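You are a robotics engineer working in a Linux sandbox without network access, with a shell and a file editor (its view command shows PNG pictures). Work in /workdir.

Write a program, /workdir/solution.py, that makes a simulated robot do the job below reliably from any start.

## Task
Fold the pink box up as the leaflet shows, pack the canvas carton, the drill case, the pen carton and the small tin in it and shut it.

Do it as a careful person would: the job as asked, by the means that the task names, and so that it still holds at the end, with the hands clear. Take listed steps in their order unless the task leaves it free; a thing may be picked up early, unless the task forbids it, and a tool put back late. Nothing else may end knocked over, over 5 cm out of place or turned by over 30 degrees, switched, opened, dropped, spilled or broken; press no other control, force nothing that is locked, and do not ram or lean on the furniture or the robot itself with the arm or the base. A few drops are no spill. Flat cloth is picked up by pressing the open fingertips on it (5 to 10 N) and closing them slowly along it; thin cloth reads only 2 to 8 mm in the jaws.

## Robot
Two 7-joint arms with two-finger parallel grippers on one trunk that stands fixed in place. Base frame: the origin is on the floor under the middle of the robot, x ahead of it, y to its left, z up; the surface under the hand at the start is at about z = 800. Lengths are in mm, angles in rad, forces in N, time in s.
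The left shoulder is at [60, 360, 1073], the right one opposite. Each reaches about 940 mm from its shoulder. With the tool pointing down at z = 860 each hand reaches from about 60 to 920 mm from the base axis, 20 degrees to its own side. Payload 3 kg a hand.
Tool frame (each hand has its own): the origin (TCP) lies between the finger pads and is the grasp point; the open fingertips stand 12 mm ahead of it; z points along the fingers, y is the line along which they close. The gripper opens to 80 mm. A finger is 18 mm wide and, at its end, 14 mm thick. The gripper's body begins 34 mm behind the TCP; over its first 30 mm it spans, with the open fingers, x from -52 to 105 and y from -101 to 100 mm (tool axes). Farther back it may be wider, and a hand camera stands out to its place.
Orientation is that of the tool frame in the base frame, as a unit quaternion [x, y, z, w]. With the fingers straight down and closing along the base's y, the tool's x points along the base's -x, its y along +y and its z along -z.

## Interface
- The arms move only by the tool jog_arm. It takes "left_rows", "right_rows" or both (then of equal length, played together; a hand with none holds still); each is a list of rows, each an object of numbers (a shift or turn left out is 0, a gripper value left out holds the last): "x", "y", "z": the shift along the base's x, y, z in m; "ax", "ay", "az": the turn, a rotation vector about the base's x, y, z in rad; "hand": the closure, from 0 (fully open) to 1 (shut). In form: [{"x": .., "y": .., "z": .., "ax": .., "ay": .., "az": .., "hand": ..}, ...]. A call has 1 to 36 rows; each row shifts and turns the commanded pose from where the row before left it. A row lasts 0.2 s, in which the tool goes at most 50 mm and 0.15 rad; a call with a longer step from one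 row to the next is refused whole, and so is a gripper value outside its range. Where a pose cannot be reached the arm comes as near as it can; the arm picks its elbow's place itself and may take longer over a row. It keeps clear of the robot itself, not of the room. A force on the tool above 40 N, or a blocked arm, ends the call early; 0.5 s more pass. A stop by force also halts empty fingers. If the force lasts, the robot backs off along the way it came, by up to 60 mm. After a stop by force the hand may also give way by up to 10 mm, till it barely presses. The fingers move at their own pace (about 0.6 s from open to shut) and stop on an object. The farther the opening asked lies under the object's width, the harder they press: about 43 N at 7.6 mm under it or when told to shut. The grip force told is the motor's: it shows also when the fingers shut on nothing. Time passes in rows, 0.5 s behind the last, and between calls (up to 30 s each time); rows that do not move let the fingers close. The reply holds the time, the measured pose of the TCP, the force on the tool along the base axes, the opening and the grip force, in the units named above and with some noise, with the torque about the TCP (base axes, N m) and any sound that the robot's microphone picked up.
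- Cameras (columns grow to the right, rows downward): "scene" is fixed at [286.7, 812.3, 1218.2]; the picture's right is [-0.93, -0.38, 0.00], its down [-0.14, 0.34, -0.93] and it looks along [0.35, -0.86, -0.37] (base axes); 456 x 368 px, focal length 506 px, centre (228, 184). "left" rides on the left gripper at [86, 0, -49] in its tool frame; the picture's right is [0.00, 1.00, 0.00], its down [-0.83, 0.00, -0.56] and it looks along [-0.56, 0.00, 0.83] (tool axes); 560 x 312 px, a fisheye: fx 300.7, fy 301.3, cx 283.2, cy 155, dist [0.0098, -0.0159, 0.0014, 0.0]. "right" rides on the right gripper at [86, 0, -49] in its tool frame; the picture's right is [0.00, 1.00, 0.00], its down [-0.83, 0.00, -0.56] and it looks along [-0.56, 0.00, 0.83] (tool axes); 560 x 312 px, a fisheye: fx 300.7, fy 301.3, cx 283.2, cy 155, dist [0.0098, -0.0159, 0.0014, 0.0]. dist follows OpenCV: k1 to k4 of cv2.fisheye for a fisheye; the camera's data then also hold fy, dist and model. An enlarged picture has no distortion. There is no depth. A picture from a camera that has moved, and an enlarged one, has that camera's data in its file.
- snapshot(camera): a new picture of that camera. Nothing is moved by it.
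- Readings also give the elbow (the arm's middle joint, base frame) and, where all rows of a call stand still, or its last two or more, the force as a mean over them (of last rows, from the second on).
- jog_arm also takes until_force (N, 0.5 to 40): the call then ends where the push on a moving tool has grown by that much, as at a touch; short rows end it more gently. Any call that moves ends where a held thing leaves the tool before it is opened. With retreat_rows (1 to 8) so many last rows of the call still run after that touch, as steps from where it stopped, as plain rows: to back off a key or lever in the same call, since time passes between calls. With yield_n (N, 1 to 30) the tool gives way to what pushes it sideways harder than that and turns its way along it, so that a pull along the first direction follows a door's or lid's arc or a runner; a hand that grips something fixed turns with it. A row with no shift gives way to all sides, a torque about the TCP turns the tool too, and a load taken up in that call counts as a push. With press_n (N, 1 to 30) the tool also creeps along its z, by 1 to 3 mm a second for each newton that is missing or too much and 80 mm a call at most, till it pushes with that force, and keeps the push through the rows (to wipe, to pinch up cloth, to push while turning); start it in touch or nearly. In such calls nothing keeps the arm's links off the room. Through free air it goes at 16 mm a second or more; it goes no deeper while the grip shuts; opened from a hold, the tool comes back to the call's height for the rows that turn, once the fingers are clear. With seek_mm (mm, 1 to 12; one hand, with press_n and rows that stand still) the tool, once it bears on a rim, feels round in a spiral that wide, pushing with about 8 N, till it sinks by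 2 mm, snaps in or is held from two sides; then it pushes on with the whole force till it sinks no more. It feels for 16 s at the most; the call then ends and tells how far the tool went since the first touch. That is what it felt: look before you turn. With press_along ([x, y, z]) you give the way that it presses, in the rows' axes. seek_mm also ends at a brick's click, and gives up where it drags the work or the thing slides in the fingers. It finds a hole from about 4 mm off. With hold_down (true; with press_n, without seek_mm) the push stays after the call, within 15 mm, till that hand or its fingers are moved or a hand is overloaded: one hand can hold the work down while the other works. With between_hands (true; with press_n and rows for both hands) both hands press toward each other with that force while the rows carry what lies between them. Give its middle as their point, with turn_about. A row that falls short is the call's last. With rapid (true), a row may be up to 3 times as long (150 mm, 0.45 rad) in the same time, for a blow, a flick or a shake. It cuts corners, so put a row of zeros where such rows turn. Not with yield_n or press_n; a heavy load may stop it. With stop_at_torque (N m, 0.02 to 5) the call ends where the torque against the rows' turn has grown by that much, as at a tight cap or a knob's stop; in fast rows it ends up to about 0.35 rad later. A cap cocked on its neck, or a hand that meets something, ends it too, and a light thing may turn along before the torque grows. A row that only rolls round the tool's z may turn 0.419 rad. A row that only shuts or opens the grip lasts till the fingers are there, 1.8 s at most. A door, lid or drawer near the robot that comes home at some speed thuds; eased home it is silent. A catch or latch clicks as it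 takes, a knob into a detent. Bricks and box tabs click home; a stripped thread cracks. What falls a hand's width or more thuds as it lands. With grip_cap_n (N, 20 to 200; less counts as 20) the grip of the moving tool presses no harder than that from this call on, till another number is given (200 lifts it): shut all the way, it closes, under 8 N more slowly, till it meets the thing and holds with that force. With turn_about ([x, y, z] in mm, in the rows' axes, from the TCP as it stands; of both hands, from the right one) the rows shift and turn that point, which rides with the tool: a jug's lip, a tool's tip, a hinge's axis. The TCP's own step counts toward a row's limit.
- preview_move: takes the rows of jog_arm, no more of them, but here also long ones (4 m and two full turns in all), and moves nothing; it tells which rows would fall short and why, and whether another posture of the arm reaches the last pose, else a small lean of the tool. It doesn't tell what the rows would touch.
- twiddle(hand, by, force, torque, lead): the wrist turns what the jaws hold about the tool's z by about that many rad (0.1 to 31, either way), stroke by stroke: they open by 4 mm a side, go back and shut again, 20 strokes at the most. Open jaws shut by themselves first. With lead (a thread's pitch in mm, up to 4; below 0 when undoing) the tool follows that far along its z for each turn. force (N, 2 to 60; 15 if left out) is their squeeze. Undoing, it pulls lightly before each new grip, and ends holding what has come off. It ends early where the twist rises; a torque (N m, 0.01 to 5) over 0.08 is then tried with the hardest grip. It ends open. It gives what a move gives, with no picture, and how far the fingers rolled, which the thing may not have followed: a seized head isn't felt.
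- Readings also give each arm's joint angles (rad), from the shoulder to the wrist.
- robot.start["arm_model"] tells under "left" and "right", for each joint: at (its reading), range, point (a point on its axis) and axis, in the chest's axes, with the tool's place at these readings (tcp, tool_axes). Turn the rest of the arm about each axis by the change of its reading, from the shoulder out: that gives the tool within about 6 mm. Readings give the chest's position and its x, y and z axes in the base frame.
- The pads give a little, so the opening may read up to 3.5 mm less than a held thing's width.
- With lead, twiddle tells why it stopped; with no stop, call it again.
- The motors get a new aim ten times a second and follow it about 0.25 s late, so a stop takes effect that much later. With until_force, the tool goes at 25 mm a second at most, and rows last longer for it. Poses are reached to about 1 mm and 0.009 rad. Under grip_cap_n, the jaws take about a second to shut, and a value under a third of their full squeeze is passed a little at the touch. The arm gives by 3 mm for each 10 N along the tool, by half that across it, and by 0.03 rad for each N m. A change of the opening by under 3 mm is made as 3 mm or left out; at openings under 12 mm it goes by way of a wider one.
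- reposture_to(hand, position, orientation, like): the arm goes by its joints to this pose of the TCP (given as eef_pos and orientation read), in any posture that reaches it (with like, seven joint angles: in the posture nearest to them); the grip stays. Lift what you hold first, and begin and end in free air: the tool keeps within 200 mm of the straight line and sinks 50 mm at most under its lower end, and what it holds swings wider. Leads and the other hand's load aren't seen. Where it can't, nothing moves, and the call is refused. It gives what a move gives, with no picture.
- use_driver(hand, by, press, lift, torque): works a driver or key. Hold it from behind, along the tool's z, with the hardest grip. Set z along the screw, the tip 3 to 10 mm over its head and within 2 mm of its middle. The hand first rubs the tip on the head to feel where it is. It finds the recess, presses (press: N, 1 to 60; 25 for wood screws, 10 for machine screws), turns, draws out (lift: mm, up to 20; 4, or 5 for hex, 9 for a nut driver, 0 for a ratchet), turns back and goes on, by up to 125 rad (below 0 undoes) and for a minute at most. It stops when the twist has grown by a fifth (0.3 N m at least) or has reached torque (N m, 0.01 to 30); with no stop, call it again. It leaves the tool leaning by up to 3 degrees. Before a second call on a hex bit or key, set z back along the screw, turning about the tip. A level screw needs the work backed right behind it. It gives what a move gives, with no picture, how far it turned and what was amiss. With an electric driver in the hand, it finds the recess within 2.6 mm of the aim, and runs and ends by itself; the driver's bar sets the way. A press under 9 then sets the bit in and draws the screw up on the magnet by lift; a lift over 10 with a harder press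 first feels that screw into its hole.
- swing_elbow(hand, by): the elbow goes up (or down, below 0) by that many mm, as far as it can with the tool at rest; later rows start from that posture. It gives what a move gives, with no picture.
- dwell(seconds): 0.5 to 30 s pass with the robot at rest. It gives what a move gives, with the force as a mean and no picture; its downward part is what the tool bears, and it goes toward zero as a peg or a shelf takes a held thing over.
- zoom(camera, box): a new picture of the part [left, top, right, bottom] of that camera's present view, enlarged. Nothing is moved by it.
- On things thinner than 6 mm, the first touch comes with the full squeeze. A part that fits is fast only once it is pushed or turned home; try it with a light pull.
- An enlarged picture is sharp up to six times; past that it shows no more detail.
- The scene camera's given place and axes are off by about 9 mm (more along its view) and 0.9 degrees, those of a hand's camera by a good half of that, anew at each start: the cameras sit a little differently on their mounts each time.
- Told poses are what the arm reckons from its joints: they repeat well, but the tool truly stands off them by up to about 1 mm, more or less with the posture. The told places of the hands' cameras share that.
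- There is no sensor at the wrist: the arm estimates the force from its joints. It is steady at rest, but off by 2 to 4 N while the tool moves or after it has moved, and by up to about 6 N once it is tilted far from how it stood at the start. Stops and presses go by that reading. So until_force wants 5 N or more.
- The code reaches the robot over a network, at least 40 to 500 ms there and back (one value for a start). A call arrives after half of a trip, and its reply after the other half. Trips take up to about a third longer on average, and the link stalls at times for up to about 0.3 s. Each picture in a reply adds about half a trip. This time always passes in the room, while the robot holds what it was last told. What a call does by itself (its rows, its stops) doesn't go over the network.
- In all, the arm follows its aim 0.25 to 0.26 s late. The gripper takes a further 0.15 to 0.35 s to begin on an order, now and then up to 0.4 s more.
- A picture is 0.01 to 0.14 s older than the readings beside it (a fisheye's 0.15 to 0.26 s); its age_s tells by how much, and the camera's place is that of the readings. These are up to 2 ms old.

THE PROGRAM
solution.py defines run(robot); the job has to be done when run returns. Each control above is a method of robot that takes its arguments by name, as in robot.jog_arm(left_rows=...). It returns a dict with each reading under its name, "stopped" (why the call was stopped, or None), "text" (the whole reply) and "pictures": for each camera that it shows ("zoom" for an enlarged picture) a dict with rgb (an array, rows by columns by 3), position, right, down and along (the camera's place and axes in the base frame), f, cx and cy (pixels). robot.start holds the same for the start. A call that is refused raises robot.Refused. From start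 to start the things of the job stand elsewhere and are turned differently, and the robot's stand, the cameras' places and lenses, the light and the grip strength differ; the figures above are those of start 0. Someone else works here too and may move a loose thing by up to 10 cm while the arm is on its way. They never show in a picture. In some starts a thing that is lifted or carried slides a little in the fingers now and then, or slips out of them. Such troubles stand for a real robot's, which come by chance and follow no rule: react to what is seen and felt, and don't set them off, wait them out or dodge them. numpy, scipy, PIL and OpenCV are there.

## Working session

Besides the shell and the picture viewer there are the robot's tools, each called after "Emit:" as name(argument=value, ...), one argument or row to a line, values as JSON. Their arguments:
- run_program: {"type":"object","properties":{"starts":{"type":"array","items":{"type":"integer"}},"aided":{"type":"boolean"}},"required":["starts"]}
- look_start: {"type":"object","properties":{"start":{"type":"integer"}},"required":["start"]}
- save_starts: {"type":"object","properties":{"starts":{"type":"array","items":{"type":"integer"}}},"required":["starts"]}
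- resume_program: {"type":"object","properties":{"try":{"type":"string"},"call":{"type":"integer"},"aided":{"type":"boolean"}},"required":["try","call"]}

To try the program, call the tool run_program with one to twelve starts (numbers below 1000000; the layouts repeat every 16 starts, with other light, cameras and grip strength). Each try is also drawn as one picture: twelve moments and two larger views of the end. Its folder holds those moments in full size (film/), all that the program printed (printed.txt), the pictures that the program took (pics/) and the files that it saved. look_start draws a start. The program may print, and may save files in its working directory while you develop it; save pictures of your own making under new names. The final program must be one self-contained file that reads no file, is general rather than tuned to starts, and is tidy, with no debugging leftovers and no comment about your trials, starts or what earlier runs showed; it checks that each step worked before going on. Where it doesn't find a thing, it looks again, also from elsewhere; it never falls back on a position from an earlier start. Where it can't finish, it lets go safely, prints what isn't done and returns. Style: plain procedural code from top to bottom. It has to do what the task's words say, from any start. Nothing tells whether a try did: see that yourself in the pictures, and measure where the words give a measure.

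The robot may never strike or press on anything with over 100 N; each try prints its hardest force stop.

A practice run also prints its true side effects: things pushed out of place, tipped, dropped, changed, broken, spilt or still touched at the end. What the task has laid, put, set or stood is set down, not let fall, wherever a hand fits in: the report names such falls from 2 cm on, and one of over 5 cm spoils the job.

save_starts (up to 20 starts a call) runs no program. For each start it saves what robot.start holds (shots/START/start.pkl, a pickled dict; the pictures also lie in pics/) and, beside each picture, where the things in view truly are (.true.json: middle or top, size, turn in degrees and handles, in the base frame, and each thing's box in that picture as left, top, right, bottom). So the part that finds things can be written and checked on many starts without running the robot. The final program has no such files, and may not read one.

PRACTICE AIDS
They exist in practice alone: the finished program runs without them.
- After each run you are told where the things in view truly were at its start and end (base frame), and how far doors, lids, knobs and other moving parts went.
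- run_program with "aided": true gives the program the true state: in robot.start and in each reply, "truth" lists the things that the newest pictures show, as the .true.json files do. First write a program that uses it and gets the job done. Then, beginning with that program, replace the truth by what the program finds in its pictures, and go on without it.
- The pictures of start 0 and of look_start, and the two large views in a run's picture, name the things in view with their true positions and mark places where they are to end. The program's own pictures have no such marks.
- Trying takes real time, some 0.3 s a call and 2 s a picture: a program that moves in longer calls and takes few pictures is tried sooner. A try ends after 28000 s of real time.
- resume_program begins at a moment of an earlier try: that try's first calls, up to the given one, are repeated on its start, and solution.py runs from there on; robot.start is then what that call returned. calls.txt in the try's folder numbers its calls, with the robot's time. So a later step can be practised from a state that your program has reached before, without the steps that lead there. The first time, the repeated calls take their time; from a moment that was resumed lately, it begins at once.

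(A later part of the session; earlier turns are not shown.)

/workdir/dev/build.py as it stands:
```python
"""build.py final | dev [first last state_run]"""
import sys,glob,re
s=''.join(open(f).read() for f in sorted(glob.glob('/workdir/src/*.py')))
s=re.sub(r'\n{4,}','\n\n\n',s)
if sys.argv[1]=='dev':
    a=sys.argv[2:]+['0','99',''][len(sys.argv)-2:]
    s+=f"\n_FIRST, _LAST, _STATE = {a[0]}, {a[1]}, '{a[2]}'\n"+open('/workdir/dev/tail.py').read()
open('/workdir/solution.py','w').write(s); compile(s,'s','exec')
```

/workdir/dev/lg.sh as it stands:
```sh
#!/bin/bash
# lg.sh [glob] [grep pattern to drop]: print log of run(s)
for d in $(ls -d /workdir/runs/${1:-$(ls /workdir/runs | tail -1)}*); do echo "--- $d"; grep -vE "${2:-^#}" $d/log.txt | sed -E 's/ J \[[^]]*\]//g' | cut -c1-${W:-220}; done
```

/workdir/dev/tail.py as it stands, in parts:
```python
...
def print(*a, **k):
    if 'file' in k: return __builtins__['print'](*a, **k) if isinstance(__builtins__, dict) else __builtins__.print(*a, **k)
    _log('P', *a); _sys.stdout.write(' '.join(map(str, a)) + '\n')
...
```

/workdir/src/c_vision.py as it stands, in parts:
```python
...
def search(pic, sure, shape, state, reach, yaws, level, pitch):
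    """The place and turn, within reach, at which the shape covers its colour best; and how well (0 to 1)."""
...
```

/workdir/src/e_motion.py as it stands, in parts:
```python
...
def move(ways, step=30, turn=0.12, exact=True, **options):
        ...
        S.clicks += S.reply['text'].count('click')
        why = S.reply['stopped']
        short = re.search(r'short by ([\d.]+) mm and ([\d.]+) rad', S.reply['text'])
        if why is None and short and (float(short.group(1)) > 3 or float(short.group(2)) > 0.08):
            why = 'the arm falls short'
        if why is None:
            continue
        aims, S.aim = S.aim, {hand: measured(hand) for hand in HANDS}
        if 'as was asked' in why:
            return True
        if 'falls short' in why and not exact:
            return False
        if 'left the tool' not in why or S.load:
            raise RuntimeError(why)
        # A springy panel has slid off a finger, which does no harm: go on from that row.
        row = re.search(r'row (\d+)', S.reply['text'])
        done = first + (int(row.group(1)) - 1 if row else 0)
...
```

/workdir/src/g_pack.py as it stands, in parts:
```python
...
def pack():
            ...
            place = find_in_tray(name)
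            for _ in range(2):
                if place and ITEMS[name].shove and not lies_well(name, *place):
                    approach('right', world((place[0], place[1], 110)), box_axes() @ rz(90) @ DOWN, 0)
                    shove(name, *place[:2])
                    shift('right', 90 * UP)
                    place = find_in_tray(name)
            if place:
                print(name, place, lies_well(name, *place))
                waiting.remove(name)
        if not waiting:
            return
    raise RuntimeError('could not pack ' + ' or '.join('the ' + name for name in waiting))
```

Emit:
resume_program(
  try="046_start10",
  call=246,
  aided=true,
)

```text
start 10: the program ran to its end; ended at 628 s after 135 calls; force stops 0; side effects: none; picture: runs/048_start10/film.png
truly, at the start (base frame, mm): pink box middle [669.0, -291.0, 801.0], turned 174.0 degrees; canvas carton middle [578.0, 303.0, 810.0], turned -166.0 degrees; pink box inside top [669.0, -293.0, 803.0], turned 174.0 degrees; drill case middle [604.0, -19.0, 810.0], turned 5.0 degrees; pen carton middle [578.0, 126.0, 809.0], turned -68.0 degrees; small tin middle [508.0, -63.0, 809.0], turned -57.0 degrees; leaflet middle [776.0, 133.0, 933.0], turned -89.0 degrees; pink box right side middle [551.0, -280.0, 801.0], turned to 0.0 degrees (shut 90.0, open 0.0); pink box right front ear middle [562.0, -168.0, 801.0], turned to -0.0 degrees (shut 90.0, open 0.0); pink box right back ear middle [540.0, -392.0, 801.0], turned to 0.0 degrees (shut 90.0, open 0.0); pink box front wall middle [680.0, -178.0, 801.0], turned to -0.0 degrees (shut 90.0, open 0.0); pink box wall top middle [683.0, -149.0, 801.0], turned to -0.0 degrees (shut 90.0, open 0.0); pink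 box inner wall middle [685.0, -119.0, 801.0], turned to -0.0 degrees (shut 90.0, open 0.0); pink box back wall middle [658.0, -404.0, 801.0], turned to -0.0 degrees (shut 90.0, open 0.0); pink box right lid wing middle [540.0, -504.0, 801.0], turned to 0.0 degrees (shut 90.0, open 0.0); pink box left side middle [786.0, -302.0, 801.0], turned to 0.0 degrees (shut 90.0, open 0.0)
truly, at the end (base frame, mm): pink box middle [580.0, -268.0, 801.0], turned 180.0 degrees; canvas carton middle [572.0, -276.0, 813.0], turned -90.0 degrees; pink box inside top [580.0, -270.0, 803.0], turned 180.0 degrees; drill case middle [632.0, -243.0, 813.0], turned 90.0 degrees; pen carton middle [513.0, -270.0, 812.0], turned 90.0 degrees; small tin middle [637.0, -315.0, 812.0], turned 75.0 degrees; pink box wall top middle [580.0, -185.0, 855.0], turned to 90.4 degrees (shut 90.0, open 0.0); pink box left side middle [672.0, -268.0, 828.0], turned to 89.2 degrees (shut 90.0, open 0.0); pink box inner wall middle [580.0, -188.0, 828.0], turned to 88.9 degrees (shut 90.0, open 0.0); pink box front wall middle [580.0, -181.0, 828.0], turned to 89.5 degrees (shut 90.0, open 0.0); pink box left back ear middle [643.0, -353.0, 828.0], turned to 87.2 degrees (shut 90.0, open 0.0); pink box right side middle [489.0, -268.0, 828.0], turned to 90.2 degrees (shut 90.0, open 0.0); pink box right back ear middle [518.0, -352.0, 828.0], turned to 88.4 degrees (shut 90.0, open 0.0); pink box back wall middle [580.0, -381.0, 802.0], turned to 0.0 degrees (shut 90.0, open 0.0); pink box left lid wing middle [667.0, -493.0, 822.0], turned to 89.8 degrees (shut 90.0, open 0.0); pink box lid middle [580.0, -489.0, 802.0], turned to -0.0 degrees (shut 90.0, open 0.0)
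truly, parts that move: pink box right side turns from 90 (shut) to 0 (open) degrees: 0 at the start, 0 to 90.4 on the way, 90.2 at the end; pink box right front ear turns from 90 (shut) to 0 (open) degrees: -0 at the start, -0 to -0 on the way, -0 at the end; pink box right back ear turns from 90 (shut) to 0 (open) degrees: 0 at the start, 0 to 88.4 on the way, 88.4 at the end; pink box front wall turns from 90 (shut) to 0 (open) degrees: -0 at the start, -0 to 89.5 on the way, 89.5 at the end; pink box wall top turns from 90 (shut) to 0 (open) degrees: -0 at the start, -0 to 90.4 on the way, 90.4 at the end; pink box inner wall turns from 90 (shut) to 0 (open) degrees: -0 at the start, -0 to 88.9 on the way, 88.9 at the end; pink box back wall turns from 90 (shut) to 0 (open) degrees: -0 at the start, -0.1 to -0 on the way, 0 at the end; pink box right lid wing turns from 90 (shut) to 0 (open) degrees: 0 at the start, 0 to 172 on the way, 91.8 at the end
small tin (np.float64(56.989442618187404), np.float64(-47.96869544968293), 0) True
drill case (np.float64(52.498056145409436), np.float64(23.270951651635173), np.float64(0.24081210855527502)) True
pen carton (np.float64(-67.29152543207911), np.float64(-3.313316674872566), np.float64(0.2575225852153835)) True
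canvas carton (np.float64(-7.672833374584566), np.float64(-7.81143484458454), np.float64(0.6310954501549588)) True
The box is folded, packed and shut.
```

```bash
cd /workdir && dev/lg.sh 048
```

```text
--- /workdir/runs/048_start10
== 8 set the wings upright call 246
@ 254 r box 583.1,-270.3,0.2 cov 0.91 err 0.1,-0.3,0.2
@ 262 r box 581.7,-268.2,-2.2 cov 0.90 err -0.3,-0.2,0.8 lwg=90(90)
@ 271 r box 586.2,-268.1,-0.4 cov 0.85 err 0.2,-1.1,0.6 rwg=92(92)
== 9 pack the four things call 271
@ 279 r box 577.8,-268.6,0.5 cov 0.94 err -0.2,-0.6,0.5
i 281 r drill case 605,-20,5 s 0.87 err 0.8,-0.9,0 z 810.0 tilt 0
i 281 r small tin 514,-77,-0 s 0.68 err 1.5,-1.8,62 z 809.0 tilt 0
i 281 r pen carton 578,125,112 s 0.91 err 0.3,-1.0,0 z 809.0 tilt 0
i 281 r canvas carton 578,303,14 s 0.63 err -0.3,0.5,-0 z 810.0 tilt 0
i 283 r small tin 511,-75,-0 s 0.76 err -1.0,-0.3,62 z 809.0 tilt 0
i 285 r small tin 511,-77,0 s 0.73 err -0.6,-1.7,62 z 809.0 tilt 0
@ 303 r box 579.1,-268.6,0.3 cov 0.96 err 0.1,-0.6,0.3
i 303 r small tin 636,-316,-0 s 0.83 err 0.3,-1.2,-75 z 812.0 tilt 0
P small tin (np.float64(56.989442618187404), np.float64(-47.96869544968293), 0) True
i 305 r drill case 605,-20,5 s 0.87 err 0.6,-0.9,0 z 810.0 tilt 0
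i 305 r pen carton 578,125,112 s 0.91 err 0.1,-1.0,-0 z 809.0 tilt 0
i 305 r canvas carton 578,304,14 s 0.64 err -0.1,0.5,-0 z 810.0 tilt 0
i 307 r drill case 605,-21,5 s 0.91 err 0.5,-2.1,0 z 810.0 tilt 0
@ 325 r box 579.2,-266.2,-0.1 cov 0.95 err -0.8,1.8,-0.1
i 325 r drill case 632,-243,90 s 0.90 err -0.3,0.0,0 z 813.0 tilt 0
P drill case (np.float64(52.498056145409436), np.float64(23.270951651635173), np.float64(0.24081210855527502)) True
i 328 r pen carton 578,125,112 s 0.90 err 0.1,-0.7,-0 z 809.0 tilt 0
i 328 r canvas carton 577,304,14 s 0.65 err -0.7,0.7,0 z 810.0 tilt 0
i 330 r pen carton 577,125,112 s 0.83 err -1.2,-0.8,0 z 809.0 tilt 0
@ 348 r box 580.1,-268.1,0.2 cov 0.92 err 0.1,-0.1,0.2
i 348 r pen carton 513,-272,90 s 0.72 err -0.1,-1.6,0 z 812.0 tilt 0
P pen carton (np.float64(-67.29152543207911), np.float64(-3.313316674872566), np.float64(0.2575225852153835)) True
i 350 r canvas carton 578,303,14 s 0.65 err -0.2,0.0,-0 z 810.0 tilt 0
i 353 l canvas carton 579,304,14 s 0.93 err 1.3,1.3,-0 z 810.0 tilt 0
i 367 r canvas carton 579,-24,0 s 0.91 err 2.3,-1.6,0 z 810.0 tilt 0
i 369 r canvas carton 577,-23,0 s 0.97 err 0.3,-1.4,0 z 810.0 tilt 0
@ 381 r box 580.2,-268.5,0.1 cov 0.85 err 0.2,-0.5,0.1
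i 381 r canvas carton 573,-276,91 s 0.76 err 0.5,-0.4,1 z 813.0 tilt 0
P canvas carton (np.float64(-7.672833374584566), np.float64(-7.81143484458454), np.float64(0.6310954501549588)) True
P The box is folded, packed and shut.
== end call 381
```

```bash
cd /workdir && sed -i "s/print(name, place, lies_well(name, \*place))/print(name, np.round(place, 1), lies_well(name, *place))/" src/g_pack.py && python dev/build.py dev 10 10 048
```

```text
(no output)
```

Emit:
resume_program(
  try="048_start10",
  call=381,
  aided=true,
)

```text
start 10: the program ran to its end; ended at 708 s after 41 calls; force stops 0; side effects: none; picture: runs/049_start10/film.png
truly, at the start (base frame, mm): pink box middle [669.0, -291.0, 801.0], turned 174.0 degrees; canvas carton middle [578.0, 303.0, 810.0], turned -166.0 degrees; pink box inside top [669.0, -293.0, 803.0], turned 174.0 degrees; drill case middle [604.0, -19.0, 810.0], turned 5.0 degrees; pen carton middle [578.0, 126.0, 809.0], turned -68.0 degrees; small tin middle [508.0, -63.0, 809.0], turned -57.0 degrees; leaflet middle [776.0, 133.0, 933.0], turned -89.0 degrees; pink box right side middle [551.0, -280.0, 801.0], turned to 0.0 degrees (shut 90.0, open 0.0); pink box right front ear middle [562.0, -168.0, 801.0], turned to -0.0 degrees (shut 90.0, open 0.0); pink box right back ear middle [540.0, -392.0, 801.0], turned to 0.0 degrees (shut 90.0, open 0.0); pink box front wall middle [680.0, -178.0, 801.0], turned to -0.0 degrees (shut 90.0, open 0.0); pink box wall top middle [683.0, -149.0, 801.0], turned to -0.0 degrees (shut 90.0, open 0.0); pink box inner wall middle [685.0, -119.0, 801.0], turned to -0.0 degrees (shut 90.0, open 0.0); pink box back wall middle [658.0, -404.0, 801.0], turned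 to -0.0 degrees (shut 90.0, open 0.0); pink box right lid wing middle [540.0, -504.0, 801.0], turned to 0.0 degrees (shut 90.0, open 0.0); pink box left side middle [786.0, -302.0, 801.0], turned to 0.0 degrees (shut 90.0, open 0.0)
truly, at the end (base frame, mm): pink box middle [581.0, -270.0, 801.0], turned 180.0 degrees; canvas carton middle [573.0, -278.0, 813.0], turned -90.0 degrees; pink box inside top [581.0, -272.0, 803.0], turned 180.0 degrees; drill case middle [633.0, -245.0, 813.0], turned 90.0 degrees; pen carton middle [513.0, -272.0, 812.0], turned 90.0 degrees; small tin middle [637.0, -318.0, 812.0], turned 75.0 degrees; pink box right back ear middle [518.0, -353.0, 828.0], turned to 89.5 degrees (shut 90.0, open 0.0); pink box back wall middle [580.0, -358.0, 828.0], turned to 87.5 degrees (shut 90.0, open 0.0); pink box right lid wing middle [494.0, -273.0, 836.0], turned to 91.4 degrees (shut 90.0, open 0.0); pink box lid middle [581.0, -277.0, 856.0], turned to 91.2 degrees (shut 90.0, open 0.0); pink box right side middle [489.0, -270.0, 828.0], turned to 89.9 degrees (shut 90.0, open 0.0); pink box left back ear middle [643.0, -354.0, 828.0], turned to 89.4 degrees (shut 90.0, open 0.0); pink box left lid wing middle [668.0, -274.0, 836.0], turned to 89.7 degrees (shut 90.0, open 0.0); pink box left side middle [673.0, -270.0, 828.0], turned to 89.2 degrees (shut 90.0, open 0.0); pink box wall top middle [581.0, -187.0, 855.0], turned to 90.2 degrees (shut 90.0, open 0.0); pink box lid flap middle [581.0, -195.0, 836.0], turned to 88.3 degrees (shut 90.0, open 0.0)
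truly, parts that move: pink box right side turns from 90 (shut) to 0 (open) degrees: 0 at the start, 0 to 90.4 on the way, 89.9 at the end; pink box right front ear turns from 90 (shut) to 0 (open) degrees: -0 at the start, -0 to 89.6 on the way, 89.6 at the end; pink box right back ear turns from 90 (shut) to 0 (open) degrees: 0 at the start, 0 to 90 on the way, 89.5 at the end; pink box front wall turns from 90 (shut) to 0 (open) degrees: -0 at the start, -0 to 90 on the way, 89.5 at the end; pink box wall top turns from 90 (shut) to 0 (open) degrees: -0 at the start, -0 to 90.4 on the way, 90.2 at the end; pink box inner wall turns from 90 (shut) to 0 (open) degrees: -0 at the start, -0 to 89.1 on the way, 89.1 at the end; pink box back wall turns from 90 (shut) to 0 (open) degrees: -0 at the start, -0.1 to 90.5 on the way, 87.5 at the end; pink box right lid wing turns from 90 (shut) to 0 (open) degrees: 0 at the start, 0 to 172 on the way, 91.4 at the end
The box is folded, packed and shut.
```

```bash
cd /workdir && W=170 dev/lg.sh 049 'park|_wall|slide'
```

```text
--- /workdir/runs/049_start10
== 10 shut the lid call 381
# 384 travel<approach  r [-90.4 -29.5 137.2] F [ 0.6 -0.1  0.4] w 49.9
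# 390 travel<look_at  r [ -58.3 -129.5  310.3] F [1.4 0.3 0.1] w 79.7
@ 391 r box 579.8,-270.0,0.1 cov 0.88 err -1.2,0.0,0.1
# 392 travel<approach  l [ -1.  138.7 141.6] F [-2.4 -0.6  0.2] w 59.5
# 393 steady_tray<close_lid  l [ 0.2 98.9 66. ] F [-1.7 -0.6  0. ] w 59.5
# 394 steady_tray<close_lid  l [ 0.1 98.8 61.6] F [-4.2  1.3 10.7] w 59.8
# 395 travel<approach  r [   1.5 -351.6   94.6] F [ 0.8 -0.1  0.2] w 43.8
# 396 raise_lid<close_lid  r [   2.  -319.    32.5] F [ 1.1  0.1 -0.4] w 43.8
# 397 raise_lid<close_lid  r [   1.4 -319.2   33.2] F [ 1.6 -1.2 -0.7] w 2.9
# 398 raise_lid<close_lid  r [  2.2 -70.5 245.3] F [ 2.2  0.7 -1.2] w 2.9
# 399 raise_lid<close_lid  r [   1.6 -246.2  176.1] F [ 0.5 -1.8  3.1] w 2.9
# 400 raise_lid<close_lid  r [   1.3 -246.4  175.6] F [0.4 0.4 0.2] w 59.8
# 401 raise_lid<close_lid  r [   1.3 -244.8  235.1] F [0.5 0.2 0.9] w 59.8
# 402 travel<look_at  r [ -35.5 -229.5  283.9] F [1.4 0.2 0. ] w 79.7
@ 403 r box 580.5,-272.8,-0.1 cov 0.90 err -0.5,0.2,-0.1 BW=25 flap=62(61)
# 404 travel<approach  r [  23.1 -354.9  170.5] F [1.4 1.1 0.6] w 0.0
# 405 swing_lid_over<close_lid  r [  24.  -299.9   46. ] F [ 2.5 -0.5  0.7] w 0.0
# 406 swing_lid_over<close_lid  r [   1.5 -133.8  177.1] F [ 0.6 -0.9  1.1] w 80.0
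# 407 swing_lid_over<close_lid  r [  2.2 -69.7  90.3] F [ 0.6 -0.4  3.2] w 80.0
# 408 swing_lid_over<close_lid  r [  1.9 -66.   82.4] F [ 0.1 -2.2  1.8] w 80.0
# 409 tuck_flap<close_lid  l [ -1.8 171.4  75.8] F [-2.2 -0.1 -0.5] w 59.5
# 410 tuck_flap<close_lid  r [  1.9 -58.8  76.8] F [ 1.3 -1.4  0.8] w 80.0
# 411 tuck_flap<close_lid  l [ -0.3 103.4 103.8] F [-2.4 -0.5  1. ] w 39.7
# 412 tuck_flap<close_lid  l [-1.1 80.4 91.7] F [-1.7  3.7 -0.7] w 39.7
# 413 tuck_flap<close_lid  l [-0.8 83.7 71.5] F [-1.4  4.1 -1.8] w 39.7 r [  2.6 -55.6  72.8] F [-1.  -3.3  2.8] w 80.0
# 414 tuck_flap<close_lid  l [ -0.9 173.9 131.7] F [-1.2 -0.7 -1.6] w 39.7
# 415 tuck_flap<close_lid  r [  1.8 -50.8  64.6] F [0.2 1.  0.7] w 80.0
# 416 tuck_flap<close_lid  r [  1.9 -53.2  71.5] F [0.1 1.4 0.2] w 80.0
# 417 tuck_flap<close_lid  r [  1.3 -53.5 192.3] F [2.1 0.7 0.3] w 80.0
# 420 travel<look_at  r [-76.8   0.  263.6] F [ 1.2 -0.3 -0.3] w 80.0
@ 421 r box 580.7,-270.9,-0.1 cov 0.89 err -0.3,-0.9,-0.1 lid=93(91) flap=86(88)
P The box is folded, packed and shut.
== end call 422
```

View /workdir/runs/049_start10/film.png

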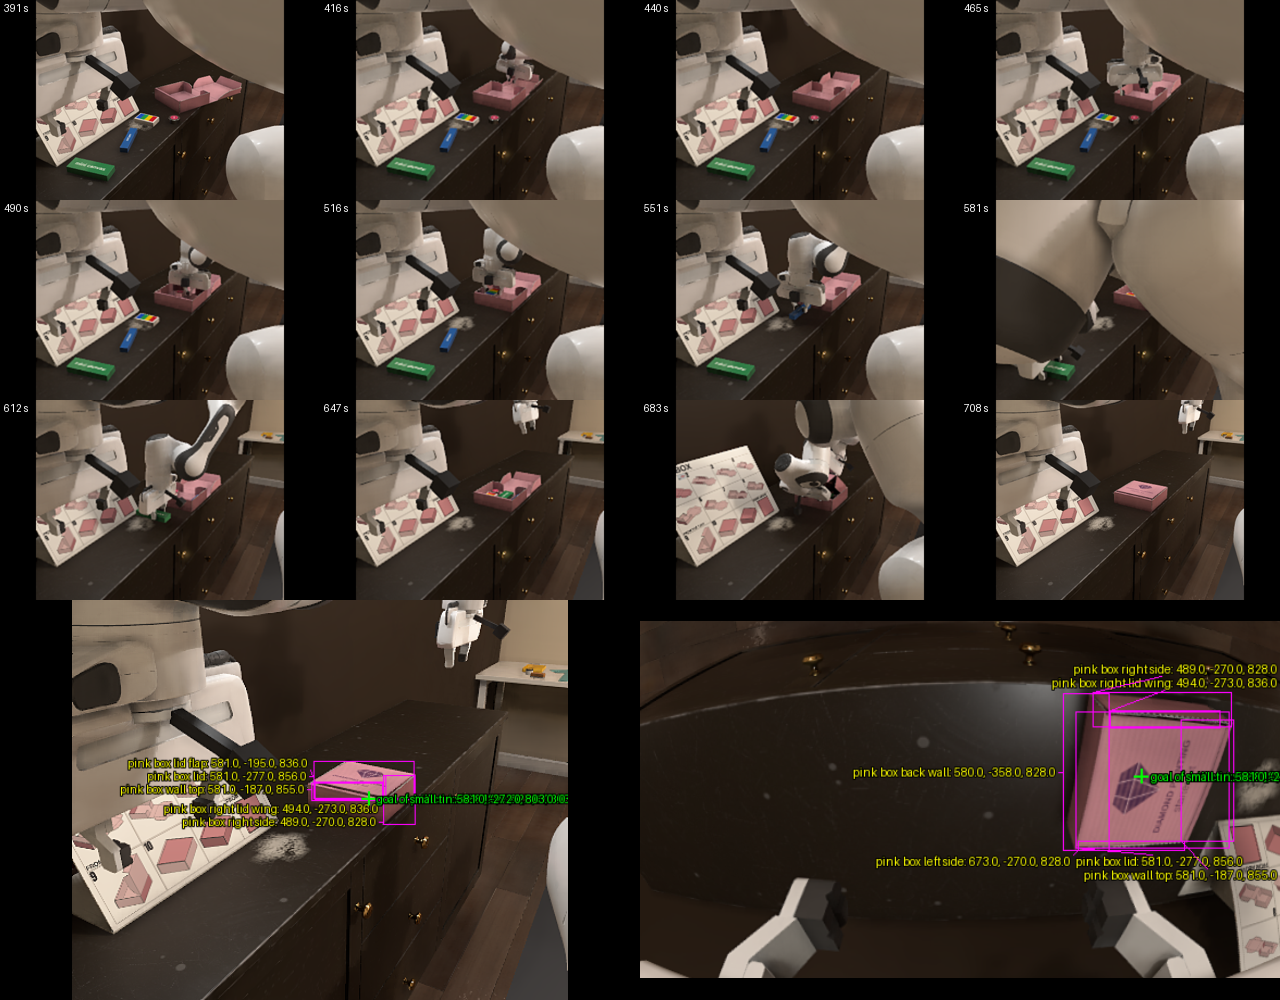

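```bash
cd /workdir; cp -r src /workdir/dev/src_049; python dev/build.py dev
```

```text
(no output)
```

Emit:
run_program(
  starts=[4,1,5,9],
  aided=true,
)

```text
start 4: the program ran to its end; ended at 704 s after 412 calls; force stops 1, the hardest at 40 N; side effects: none; picture: runs/050_start4/film.png
truly, at the start (base frame, mm): pink box middle [702.0, -402.0, 801.0], turned -173.0 degrees; canvas carton middle [720.0, 170.0, 810.0], turned -93.0 degrees; pink box inside top [702.0, -403.0, 803.0], turned -173.0 degrees; drill case middle [734.0, 14.0, 810.0], turned -87.0 degrees; pen carton middle [642.0, 65.0, 809.0], turned -85.0 degrees; small tin middle [650.0, -81.0, 809.0], turned 101.0 degrees; pink box right front ear middle [571.0, -305.0, 801.0], turned to -0.0 degrees (shut 90.0, open 0.0); leaflet middle [894.0, 90.0, 933.0], turned -90.0 degrees; pink box right side middle [584.0, -416.0, 801.0], turned to -0.0 degrees (shut 90.0, open 0.0); pink box wall top middle [684.0, -260.0, 801.0], turned to -0.0 degrees (shut 90.0, open 0.0); pink box inner wall middle [680.0, -231.0, 801.0], turned to -0.0 degrees (shut 90.0, open 0.0); pink box front wall middle [688.0, -289.0, 801.0], turned to -0.0 degrees (shut 90.0, open 0.0); pink box right back ear middle [598.0, -528.0, 801.0], turned to 0.0 degrees (shut 90.0, open 0.0)
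truly, at the end (base frame, mm): pink box middle [680.0, -269.0, 801.0], turned 180.0 degrees; canvas carton middle [672.0, -275.0, 813.0], turned 90.0 degrees; pink box inside top [680.0, -271.0, 803.0], turned 180.0 degrees; drill case middle [734.0, -246.0, 813.0], turned -90.0 degrees; pen carton middle [613.0, -273.0, 812.0], turned -89.0 degrees; small tin middle [738.0, -319.0, 812.0], turned -111.0 degrees; pink box right lid wing middle [593.0, -494.0, 822.0], turned to 91.9 degrees (shut 90.0, open 0.0); pink box right back ear middle [617.0, -354.0, 828.0], turned to 87.9 degrees (shut 90.0, open 0.0); pink box lid flap middle [679.0, -583.0, 821.0], turned to 61.6 degrees (shut 90.0, open 0.0); pink box lid middle [679.0, -491.0, 801.0], turned to -0.0 degrees (shut 90.0, open 0.0); pink box right side middle [588.0, -269.0, 828.0], turned to 89.5 degrees (shut 90.0, open 0.0); pink box back wall middle [679.0, -383.0, 801.0], turned to 0.0 degrees (shut 90.0, open 0.0); pink box left lid wing middle [766.0, -494.0, 822.0], turned to 91.8 degrees (shut 90.0, open 0.0); pink box left back ear middle [742.0, -354.0, 828.0], turned to 88.4 degrees (shut 90.0, open 0.0)
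truly, parts that move: pink box right front ear turns from 90 (shut) to 0 (open) degrees: -0 at the start, -0 to 170 on the way, 89.6 at the end; pink box right side turns from 90 (shut) to 0 (open) degrees: -0 at the start, -0 to 127.9 on the way, 89.5 at the end; pink box wall top turns from 90 (shut) to 0 (open) degrees: -0 at the start, -0.3 to 99 on the way, 89.2 at the end; pink box inner wall turns from 90 (shut) to 0 (open) degrees: -0 at the start, -0.2 to 110.2 on the way, 90 at the end; pink box front wall turns from 90 (shut) to 0 (open) degrees: -0 at the start, -0.5 to 90.5 on the way, 89.5 at the end; pink box right back ear turns from 90 (shut) to 0 (open) degrees: 0 at the start, 0 to 171.3 on the way, 87.9 at the end; pink box left side turns from 90 (shut) to 0 (open) degrees: 0 at the start, 0 to 128.4 on the way, 89.1 at the end; pink box back wall turns from 90 (shut) to 0 (open) degrees: -0 at the start, -1.7 to 1.3 on the way, 0 at the end
drag the blank: stopped in row 4 (right hand): the force on the tool passed its limit at 40 N (the readings are from after the stop); the commanded pose is now the measured one
small tin [ 58.7 -49.9   0. ] True
pen carton [-66.1  -3.5   0.6] True
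drill case [54.9 23.2  0.2] True
canvas carton [-7.6 -5.4  0.1] True
shut the lid: the arm falls short
Stopped: could not shut the lid.  Not done: shut the lid.

start 1: the program ran to its end; ended at 735 s after 415 calls; force stops 2, the hardest at 48 N; side effects: none; picture: runs/050_start1/film.png
truly, at the start (base frame, mm): pink box middle [608.0, -318.0, 801.0], turned 178.0 degrees; canvas carton middle [652.0, 211.0, 810.0], turned 92.0 degrees; pink box inside top [608.0, -319.0, 803.0], turned 178.0 degrees; drill case middle [635.0, -43.0, 810.0], turned 165.0 degrees; pen carton middle [535.0, 45.0, 809.0], turned -108.0 degrees; small tin middle [540.0, 157.0, 809.0], turned 18.0 degrees; pink box right front ear middle [494.0, -200.0, 801.0], turned to -0.0 degrees (shut 90.0, open 0.0); pink box right side middle [490.0, -313.0, 801.0], turned to -0.0 degrees (shut 90.0, open 0.0); pink box front wall middle [612.0, -205.0, 801.0], turned to -0.0 degrees (shut 90.0, open 0.0); pink box wall top middle [614.0, -175.0, 801.0], turned to -0.0 degrees (shut 90.0, open 0.0); leaflet middle [794.0, 140.0, 933.0], turned -90.0 degrees; pink box inner wall middle [615.0, -145.0, 801.0], turned to -0.0 degrees (shut 90.0, open 0.0); pink box right back ear middle [485.0, -425.0, 801.0], turned to 0.0 degrees (shut 90.0, open 0.0); pink box left front ear middle [730.0, -210.0, 801.0], turned to -0.0 degrees (shut 90.0, open 0.0); pink box back wall middle [603.0, -431.0, 801.0], turned to -0.0 degrees (shut 90.0, open 0.0); pink box left side middle [726.0, -323.0, 801.0], turned to 0.0 degrees (shut 90.0, open 0.0)
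truly, at the end (base frame, mm): pink box middle [580.0, -273.0, 801.0], turned -180.0 degrees; canvas carton middle [571.0, -280.0, 813.0], turned 90.0 degrees; pink box inside top [580.0, -274.0, 803.0], turned -180.0 degrees; drill case middle [632.0, -250.0, 813.0], turned -90.0 degrees; pen carton middle [514.0, -277.0, 812.0], turned -90.0 degrees; small tin middle [639.0, -323.0, 812.0], turned 81.0 degrees; pink box lid flap middle [580.0, -383.0, 1015.0], turned to 62.1 degrees (shut 90.0, open 0.0); pink box right lid wing middle [493.0, -378.0, 927.0], turned to 91.9 degrees (shut 90.0, open 0.0); pink box lid middle [580.0, -398.0, 922.0], turned to 39.6 degrees (shut 90.0, open 0.0); pink box left lid wing middle [666.0, -378.0, 927.0], turned to 90.4 degrees (shut 90.0, open 0.0); pink box right back ear middle [517.0, -356.0, 828.0], turned to 89.3 degrees (shut 90.0, open 0.0); pink box back wall middle [580.0, -377.0, 821.0], turned to 47.9 degrees (shut 90.0, open 0.0); pink box right side middle [488.0, -273.0, 828.0], turned to 89.6 degrees (shut 90.0, open 0.0); pink box left back ear middle [642.0, -356.0, 828.0], turned to 89.3 degrees (shut 90.0, open 0.0); pink box left side middle [672.0, -273.0, 828.0], turned to 89.1 degrees (shut 90.0, open 0.0); pink box wall top middle [580.0, -189.0, 855.0], turned to 89.3 degrees (shut 90.0, open 0.0)
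truly, parts that move: pink box right front ear turns from 90 (shut) to 0 (open) degrees: -0 at the start, -0 to 170.1 on the way, 89.6 at the end; pink box right side turns from 90 (shut) to 0 (open) degrees: -0 at the start, -0 to 128.8 on the way, 89.6 at the end; pink box front wall turns from 90 (shut) to 0 (open) degrees: -0 at the start, -0.3 to 90.5 on the way, 89.5 at the end; pink box wall top turns from 90 (shut) to 0 (open) degrees: -0 at the start, -0.4 to 96.4 on the way, 89.3 at the end; pink box inner wall turns from 90 (shut) to 0 (open) degrees: -0 at the start, -0.3 to 111.8 on the way, 90 at the end; pink box right back ear turns from 90 (shut) to 0 (open) degrees: 0 at the start, 0 to 172 on the way, 89.3 at the end; pink box left front ear turns from 90 (shut) to 0 (open) degrees: -0 at the start, -0 to 171.8 on the way, 89.6 at the end; pink box back wall turns from 90 (shut) to 0 (open) degrees: -0 at the start, -1.9 to 90.5 on the way, 47.9 at the end
drag the blank: stopped in row 3 (right hand): the force on the tool passed its limit at 40 N (the readings are from after the stop); the commanded pose is now the measured one
drag the blank: stopped in row 4 (right hand): the force on the tool passed its limit at 48 N (the readings are from after the stop); the commanded pose is now the measured one
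drill case [52.2 22.7  0.1] True
pen carton [-65.3  -4.2  -0.3] True
small tin [ 59.9 -50.    0. ] True
canvas carton [-9.  -7.2  0.6] True
shut the lid: the arm falls short
Stopped: the box is not to be seen.  Not done: shut the lid.

start 5: the program ran to its end; ended at 743 s after 446 calls; force stops 3, the hardest at 40 N; side effects: none; picture: runs/050_start5/film.png
truly, at the start (base frame, mm): pink box middle [632.0, -310.0, 801.0], turned 151.0 degrees; canvas carton middle [592.0, 259.0, 810.0], turned -65.0 degrees; pink box inside top [631.0, -311.0, 803.0], turned 151.0 degrees; drill case middle [601.0, 8.0, 810.0], turned -174.0 degrees; pen carton middle [510.0, -56.0, 809.0], turned -81.0 degrees; small tin middle [564.0, 127.0, 809.0], turned -22.0 degrees; pink box right side middle [528.0, -253.0, 801.0], turned to 0.0 degrees (shut 90.0, open 0.0); leaflet middle [794.0, 145.0, 933.0], turned -89.0 degrees; pink box right front ear middle [582.0, -155.0, 801.0], turned to -0.0 degrees (shut 90.0, open 0.0); pink box front wall middle [686.0, -211.0, 801.0], turned to -0.0 degrees (shut 90.0, open 0.0); pink box wall top middle [701.0, -184.0, 801.0], turned to -0.0 degrees (shut 90.0, open 0.0); pink box inner wall middle [715.0, -159.0, 801.0], turned to -0.0 degrees (shut 90.0, open 0.0); pink box right back ear middle [474.0, -352.0, 801.0], turned to 0.0 degrees (shut 90.0, open 0.0); pink box back wall middle [577.0, -409.0, 801.0], turned to -0.0 degrees (shut 90.0, open 0.0); pink box left side middle [735.0, -367.0, 801.0], turned to -0.0 degrees (shut 90.0, open 0.0); pink box left front ear middle [789.0, -268.0, 801.0], turned to -0.0 degrees (shut 90.0, open 0.0)
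truly, at the end (base frame, mm): pink box middle [579.0, -286.0, 801.0], turned -180.0 degrees; canvas carton middle [569.0, -294.0, 813.0], turned 91.0 degrees; drill case middle [633.0, -266.0, 813.0], turned -90.0 degrees; pen carton middle [515.0, -293.0, 812.0], turned -90.0 degrees; pink box lid flap middle [579.0, -369.0, 1016.0], turned to 51.6 degrees (shut 90.0, open 0.0); pink box right lid wing middle [493.0, -377.0, 924.0], turned to 92.4 degrees (shut 90.0, open 0.0); pink box lid middle [579.0, -397.0, 923.0], turned to 46.6 degrees (shut 90.0, open 0.0); pink box right back ear middle [516.0, -370.0, 828.0], turned to 87.9 degrees (shut 90.0, open 0.0); pink box back wall middle [579.0, -390.0, 822.0], turned to 50.0 degrees (shut 90.0, open 0.0); pink box right side middle [487.0, -286.0, 828.0], turned to 89.1 degrees (shut 90.0, open 0.0); pink box wall top middle [579.0, -203.0, 855.0], turned to 89.4 degrees (shut 90.0, open 0.0); pink box left side middle [671.0, -286.0, 828.0], turned to 89.1 degrees (shut 90.0, open 0.0); pink box inner wall middle [579.0, -206.0, 828.0], turned to 89.8 degrees (shut 90.0, open 0.0); pink box front wall middle [579.0, -199.0, 828.0], turned to 89.5 degrees (shut 90.0, open 0.0)
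truly, parts that move: pink box right side turns from 90 (shut) to 0 (open) degrees: 0 at the start, 0 to 128.4 on the way, 89.1 at the end; pink box right front ear turns from 90 (shut) to 0 (open) degrees: -0 at the start, -0 to 171.5 on the way, 89.6 at the end; pink box front wall turns from 90 (shut) to 0 (open) degrees: -0 at the start, -0.5 to 90.5 on the way, 89.5 at the end; pink box wall top turns from 90 (shut) to 0 (open) degrees: -0 at the start, -0.5 to 97.1 on the way, 89.4 at the end; pink box inner wall turns from 90 (shut) to 0 (open) degrees: -0 at the start, -0.4 to 109.4 on the way, 89.8 at the end; pink box right back ear turns from 90 (shut) to 0 (open) degrees: 0 at the start, 0 to 171.4 on the way, 87.9 at the end; pink box back wall turns from 90 (shut) to 0 (open) degrees: -0 at the start, -1.9 to 90.5 on the way, 50 at the end; pink box left side turns from 90 (shut) to 0 (open) degrees: -0 at the start, -0 to 128.6 on the way, 89.1 at the end
drag the blank: stopped in row 3 (right hand): the force on the tool passed its limit at 40 N (the readings are from after the stop); the commanded pose is now the measured one
drag the blank: stopped in row 3 (right hand): the force on the tool passed its limit at 40 N (the readings are from after the stop); the commanded pose is now the measured one
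drag the blank: stopped in row 3 (right hand): the force on the tool passed its limit at 40 N (the readings are from after the stop); the commanded pose is now the measured one
pen carton [-64.1  -5.9  -0.1] True
drill case [54.5 21.4  0.3] True
small tin [ 59.5 -52.7   0. ] True
canvas carton [-10.   -7.3   1.1] True
Stopped: the box is not to be seen.  Not done: shut the lid.

start 9: the program ran to its end; ended at 763 s after 447 calls; force stops 1, the hardest at 40 N; side effects: none; picture: runs/050_start9/film.png
truly, at the start (base frame, mm): pink box middle [748.0, -290.0, 801.0], turned 164.0 degrees; canvas carton middle [675.0, 334.0, 810.0], turned 64.0 degrees; pink box inside top [748.0, -292.0, 803.0], turned 164.0 degrees; drill case middle [607.0, 35.0, 810.0], turned -55.0 degrees; pen carton middle [671.0, 164.0, 809.0], turned -59.0 degrees; small tin middle [649.0, -76.0, 809.0], turned 2.0 degrees; pink box right side middle [635.0, -257.0, 801.0], turned to 0.0 degrees (shut 90.0, open 0.0); pink box right back ear middle [604.0, -365.0, 801.0], turned to 0.0 degrees (shut 90.0, open 0.0); leaflet middle [844.0, 140.0, 933.0], turned -90.0 degrees; pink box right front ear middle [666.0, -149.0, 801.0], turned to -0.0 degrees (shut 90.0, open 0.0); pink box back wall middle [717.0, -399.0, 801.0], turned to -0.0 degrees (shut 90.0, open 0.0); pink box front wall middle [780.0, -181.0, 801.0], turned to -0.0 degrees (shut 90.0, open 0.0); pink box right lid wing middle [582.0, -476.0, 801.0], turned to 0.0 degrees (shut 90.0, open 0.0); pink box wall top middle [788.0, -153.0, 801.0], turned to -0.0 degrees (shut 90.0, open 0.0); pink box inner wall middle [796.0, -125.0, 801.0], turned to -0.0 degrees (shut 90.0, open 0.0); pink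 box lid middle [687.0, -503.0, 801.0], turned to 0.0 degrees (shut 90.0, open 0.0)
truly, at the end (base frame, mm): pink box middle [627.0, -269.0, 801.0], turned -180.0 degrees; canvas carton middle [617.0, -275.0, 813.0], turned 90.0 degrees; pink box inside top [627.0, -271.0, 803.0], turned -180.0 degrees; drill case middle [680.0, -247.0, 813.0], turned 90.0 degrees; pen carton middle [559.0, -274.0, 812.0], turned 90.0 degrees; small tin middle [686.0, -322.0, 812.0], turned 135.0 degrees; pink box right lid wing middle [541.0, -494.0, 822.0], turned to 92.1 degrees (shut 90.0, open 0.0); pink box right back ear middle [564.0, -353.0, 828.0], turned to 88.7 degrees (shut 90.0, open 0.0); pink box lid flap middle [627.0, -582.0, 821.0], turned to 62.1 degrees (shut 90.0, open 0.0); pink box lid middle [627.0, -490.0, 801.0], turned to -0.0 degrees (shut 90.0, open 0.0); pink box back wall middle [627.0, -382.0, 801.0], turned to 0.0 degrees (shut 90.0, open 0.0); pink box right side middle [535.0, -269.0, 828.0], turned to 89.2 degrees (shut 90.0, open 0.0); pink box left lid wing middle [713.0, -494.0, 822.0], turned to 91.9 degrees (shut 90.0, open 0.0); pink box left back ear middle [689.0, -355.0, 828.0], turned to 85.2 degrees (shut 90.0, open 0.0); pink box wall top middle [627.0, -186.0, 855.0], turned to 90.1 degrees (shut 90.0, open 0.0); pink box left side middle [719.0, -269.0, 828.0], turned to 89.2 degrees (shut 90.0, open 0.0)
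truly, parts that move: pink box right side turns from 90 (shut) to 0 (open) degrees: 0 at the start, 0 to 128.3 on the way, 89.2 at the end; pink box right back ear turns from 90 (shut) to 0 (open) degrees: 0 at the start, 0 to 171.9 on the way, 88.7 at the end; pink box right front ear turns from 90 (shut) to 0 (open) degrees: -0 at the start, -0 to 171.6 on the way, 89.6 at the end; pink box back wall turns from 90 (shut) to 0 (open) degrees: -0 at the start, -1.9 to 1.3 on the way, 0 at the end; pink box front wall turns from 90 (shut) to 0 (open) degrees: -0 at the start, -0.6 to 90.5 on the way, 89.5 at the end; pink box right lid wing turns from 90 (shut) to 0 (open) degrees: 0 at the start, 0 to 172 on the way, 92.1 at the end; pink box wall top turns from 90 (shut) to 0 (open) degrees: -0 at the start, -0.2 to 98.9 on the way, 90.1 at the end; pink box inner wall turns from 90 (shut) to 0 (open) degrees: -0 at the start, -0.1 to 109.3 on the way, 89.2 at the end
small tin [ 59.4 -52.7   0. ] True
pack the drill case: the fingers have missed the drill case
drill case [53.8 22.2 -0.2] True
pack the pen carton: stopped in row 4 (left hand): the force on the tool passed its limit at 40 N (the readings are from after the stop); the commanded pose is now the measured one
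pen carton [-67.   -4.   -0.1] True
pack the canvas carton: stopped in row 12 (left hand): the held thing left the tool; the commanded pose is now the measured one
canvas carton [-10.3  -4.9   0.2] True
shut the lid: the arm falls short
Stopped: could not shut the lid.  Not done: shut the lid.
```

```bash
cd /workdir && cat > dev/sm.sh <<'E'
#!/bin/bash
# sm.sh glob: short summary (prints, extra-text calls except benign, weak fits)
for d in $(ls -d /workdir/runs/$1*); do echo "--- $d $(grep '^==' $d/log.txt | sed -E 's/== ([0-9]+|end).* call /\1:/' | tr '\n' ' ')"; python3 - $d/log.txt <<'P'
import sys,re
for l in open(sys.argv[1]):
    l=re.sub(r' J \[[^]]*\]','',l.rstrip())
    if l[:1] in '#=': continue
    if l[:1]=='@':
        m=re.search(r'cov (\S+)(?: err (\S+),(\S+),(\S+))?',l); e=[abs(float(x or 0)) for x in m.groups()]
        bad=any(abs(int(a)-int(b))>5 for a,b in re.findall(r'=(-?\d+)\((-?\d+)\)',l))
        if e[0]>.72 and max(e[1:3])<2.6 and e[3]<1.6 and not bad: continue
    if l[:1]=='i':
        m=re.search(r' s (\S+)(?: err (\S+),(\S+),(\S+))?',l)
        if m and float(m.group(1))>.6 and (m.group(2) is None or max(abs(float(m.group(2))),abs(float(m.group(3))))<3.5): continue
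    if l[:1]=='!' and ('as was asked' in l and re.search('feel_table|set_down|drag_item',l) or l.endswith('heard: click, click')): continue
    if l[:1]=='P' and l.endswith('True'): continue
    print(l.replace('the commanded pose is now the measured one','').replace('(the readings are from after the stop)','').replace('out of reach, approached as far as the arm can','OOR')[:200])
P
done
E
chmod +x dev/sm.sh; dev/sm.sh 050
```

```text
--- /workdir/runs/050_start1 0:0 1:16 2:69 3:77 4:101 5:138 6:190 7:221 8:241 9:265 10:365 end:415 
S table 799.6 edge 481 leaflet [704.8 -70. ] lane -270 [-4.1  2.3 -3.6  0.1 -0.1 -0.1]
! 22 drag_blank<lay_blank  r [  9.  -79.3  15.6] F [-1.8 -0.4  5. ] w 80.0 stopped in row 3 (right hand): the force on the tool passed its limit at 40 N ; the commanded pose is now the me
P drag the blank: stopped in row 3 (right hand): the force on the tool passed its limit at 40 N ; 
! 30 drag_blank<lay_blank  r [ -67.6 -125.4   15.7] F [-2.6 -1.5  4.5] w 80.0 stopped in row 4 (right hand): the force on the tool passed its limit at 48 N ; the commanded pose is now the me
P drag the blank: stopped in row 4 (right hand): the force on the tool passed its limit at 48 N ; 
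! 233 clamp_and_fold<fold_panel  r [  -2.1 -337.5   21.5] F [-1.9 -0.5 -1.2] w 12.7 stopped in row 2 (right hand): the held thing left the tool; 
! 396 tuck_flap<close_lid  l [-0.6 84.4 91.9] F [-2.9  4.9  1.6] w 40.1 left hand OOR: row 11 (row 11: joint 1, 2 at its end (1 is at the shoulder); short by 4.0 mm and 0.0 rad)
P shut the lid: the arm falls short
@ 405 r box 650.8,-380.3,48.2 cov 0.14 err 70.8,-107.3,48.2 lid=40(40) flap=62(62)
@ 407 r box 562.2,-418.9,-40.4 cov 0.08 err -17.8,-145.9,-40.4 BW=26(48) lid=0(40) flap=62(62)
@ 409 r box 633.1,-396.1,46.7 cov 0.17 err 53.1,-123.1,46.7 lid=100(40) flap=80(62)
P Stopped: the box is not to be seen.  Not done: shut the lid.
--- /workdir/runs/050_start4 0:0 1:16 2:61 3:69 4:93 5:136 6:188 7:219 8:238 9:264 10:387 end:412 
i 16 r canvas carton 723,171,87 s 0.61 err 3.5,0.7,-0 z 810.0 tilt 0
S table 800.5 edge 580 leaflet [ 805.7 -124. ] lane -270 [ 2.5  2.1 -8.2  0.7 -0.1 -0.1]
! 22 drag_blank<lay_blank  r [ -70.6 -110.4   15.3] F [ 2.5 -0.9  2.9] w 79.8 stopped in row 4 (right hand): the force on the tool passed its limit at 40 N ; the commanded pose is now the me
P drag the blank: stopped in row 4 (right hand): the force on the tool passed its limit at 40 N ; 
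@ 82 r box 586.3,-268.7,90.0 cov 1.00 err 3.3,-0.7,0.0 rw=66(64)
@ 93 r box 588.3,-269.6,90.6 cov 0.94 err 3.3,-1.6,0.6 lw=65(64) rw=67(64)
@ 119 l box 583.7,-269.4,91.8 cov 0.98 err -0.3,0.6,-0.2 lw=61(62) lbe=67(80)
@ 148 r box 617.7,-266.3,60.3 cov 0.92 err 2.7,0.7,-0.7 lw=68(64) rbe=91(88)
! 261 travel<look_at  r [  35.7 -166.9  263.4] F [ 2.6  0.8 -0.1] w 80.1 right hand OOR: row 10 (row 10: the arm is stretched; short by 15.0 mm and 0.087 rad)
! 262 travel<look_at  r [  36.4 -166.   264.6] F [ 2.9  0.7 -0.3] w 80.1 right hand OOR: row 1 (row 1: the arm is stretched; short by 18.0 mm and 0.105 rad)
! 263 travel<look_at  r [  35.9 -165.7  264.4] F [ 2.9  0.5 -0.8] w 80.1 right hand OOR: row 1 (row 1: the arm is stretched; short by 19.0 mm and 0.122 rad)
i 274 r small tin 652,-82,-0 s 0.57 err 2.5,-0.6,79 z 809.0 tilt 0
i 296 r canvas carton 724,170,87 s 0.84 err 4.0,-0.1,-0 z 810.0 tilt 0
i 357 r canvas carton 686,172,86 s 0.87 err 4.1,2.0,-1 z 810.0 tilt 0
i 373 r canvas carton 681,-22,-0 s 0.91 err 3.7,-1.0,-0 z 810.0 tilt 0
! 399 steady_tray<close_lid  l [ -1.5 133.  129.1] F [ 0.5 -2.4 -1.6] w 60.0 left hand OOR: row 1 (row 1: joint 1 at its end (1 is at the shoulder); short by 13.0 mm and 0.0 rad)
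P shut the lid: the arm falls short
P Stopped: could not shut the lid.  Not done: shut the lid.
--- /workdir/runs/050_start5 0:0 1:16 2:91 3:99 4:123 5:160 6:214 7:245 8:264 9:288 10:395 end:446 
S table 800.2 edge 480 leaflet [704.1 -68. ] lane -286 [ 3.8 -1.   4.2 -0.4  0.6 -0.3]
! 22 drag_blank<lay_blank  r [  8.8 -80.4  15.3] F [-2.9  1.2  5.4] w 79.9 stopped in row 3 (right hand): the force on the tool passed its limit at 40 N ; the commanded pose is now the me
P drag the blank: stopped in row 3 (right hand): the force on the tool passed its limit at 40 N ; 
! 30 drag_blank<lay_blank  r [ 16.1 -84.3  15.3] F [-1.9 -1.2  4.1] w 79.9 stopped in row 3 (right hand): the force on the tool passed its limit at 40 N ; the commanded pose is now the me
P drag the blank: stopped in row 3 (right hand): the force on the tool passed its limit at 40 N ; 
! 45 drag_blank<lay_blank  r [  20.7 -101.6   15.5] F [-2.5  0.5  4.8] w 79.9 stopped in row 3 (right hand): the force on the tool passed its limit at 40 N ; the commanded pose is now the me
P drag the blank: stopped in row 3 (right hand): the force on the tool passed its limit at 40 N ; 
@ 112 r box 489.7,-284.8,88.9 cov 0.99 err 2.7,-1.8,-0.1 rw=66(64)
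! 184 roll_front<fold_front  l [74.6 34.8 68.7] F [-0.1  1.9  3.2] w 69.4 stopped in row 3 (left hand): the held thing left the tool; 
@ 436 r box 619.9,-434.6,34.6 cov 0.19 err 40.9,-148.6,34.6 lid=55(47) flap=110(52)
@ 438 r box 655.8,-376.2,40.2 cov 0.06 err 76.8,-90.2,40.2 BW=88(50) lid=93(47) flap=86(52)
@ 440 r box 609.8,-408.7,31.3 cov 0.14 err 30.8,-122.7,31.3 lid=91(47) flap=86(52)
P Stopped: the box is not to be seen.  Not done: shut the lid.
--- /workdir/runs/050_start9 0:0 1:16 2:74 3:82 4:106 5:143 6:195 7:226 8:245 9:272 10:421 end:447 
i 16 r canvas carton 680,337,63 s 0.81 err 4.6,3.2,-1 z 810.0 tilt 0
S table 799.5 edge 528 leaflet [752.1 -72. ] lane -270 [ 5.8  3.7 -0.3  0.  -0.2  0.3]
@ 155 r box 563.5,-267.2,59.8 cov 0.93 err 0.5,3.8,-0.2 lw=68(64)
! 269 travel<look_at  r [  61.8 -151.8  297.2] F [-0.8 -1.3 -0.8] w 79.6 right hand OOR: row 12 (row 12: the arm is stretched; short by 15.0 mm and 0.087 rad)
! 270 travel<look_at  r [  61.9 -151.9  296.8] F [-1.5 -1.1  0.6] w 79.6 right hand OOR: row 1 (row 1: the arm is stretched; short by 14.0 mm and 0.087 rad)
! 271 travel<look_at  r [  61.3 -151.5  297.9] F [-0.7 -0.4 -0.2] w 79.6 right hand OOR: row 1 (row 1: the arm is stretched; short by 14.0 mm and 0.087 rad)
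P pack the drill case: the fingers have missed the drill case
i 313 r drill case - truth [610.0, -27.0, 810.0]
! 341 drag_item<pack  l [ 45.6 436.6  32.2] F [-0.9 -0.6 -0.8] w 6.3 stopped in row 4 (left hand): the force on the tool passed its limit at 40 N ; the commanded pose is now the mea
P pack the pen carton: stopped in row 4 (left hand): the force on the tool passed its limit at 40 N ; 
i 347 r pen carton - truth [671.0, 164.0, 809.0]
! 399 carry<hand_over  l [-15.4 367.3  51.7] F [-0.2  1.4 -0.9] w 33.4 stopped in row 12 (left hand): the held thing left the tool; 
P pack the canvas carton: stopped in row 12 (left hand): the held thing left the tool; 
i 405 r canvas carton - truth [616.0, 140.0, 810.0]
! 433 steady_tray<close_lid  l [ -0.5 104.   73.1] F [-0.7  0.1 -0.5] w 60.0 left hand OOR: row 3 (row 3: joint 1, 2 at its end (1 is at the shoulder); short by 8.0 mm and 0.0 rad)
P shut the lid: the arm falls short
P Stopped: could not shut the lid.  Not done: shut the lid.
```

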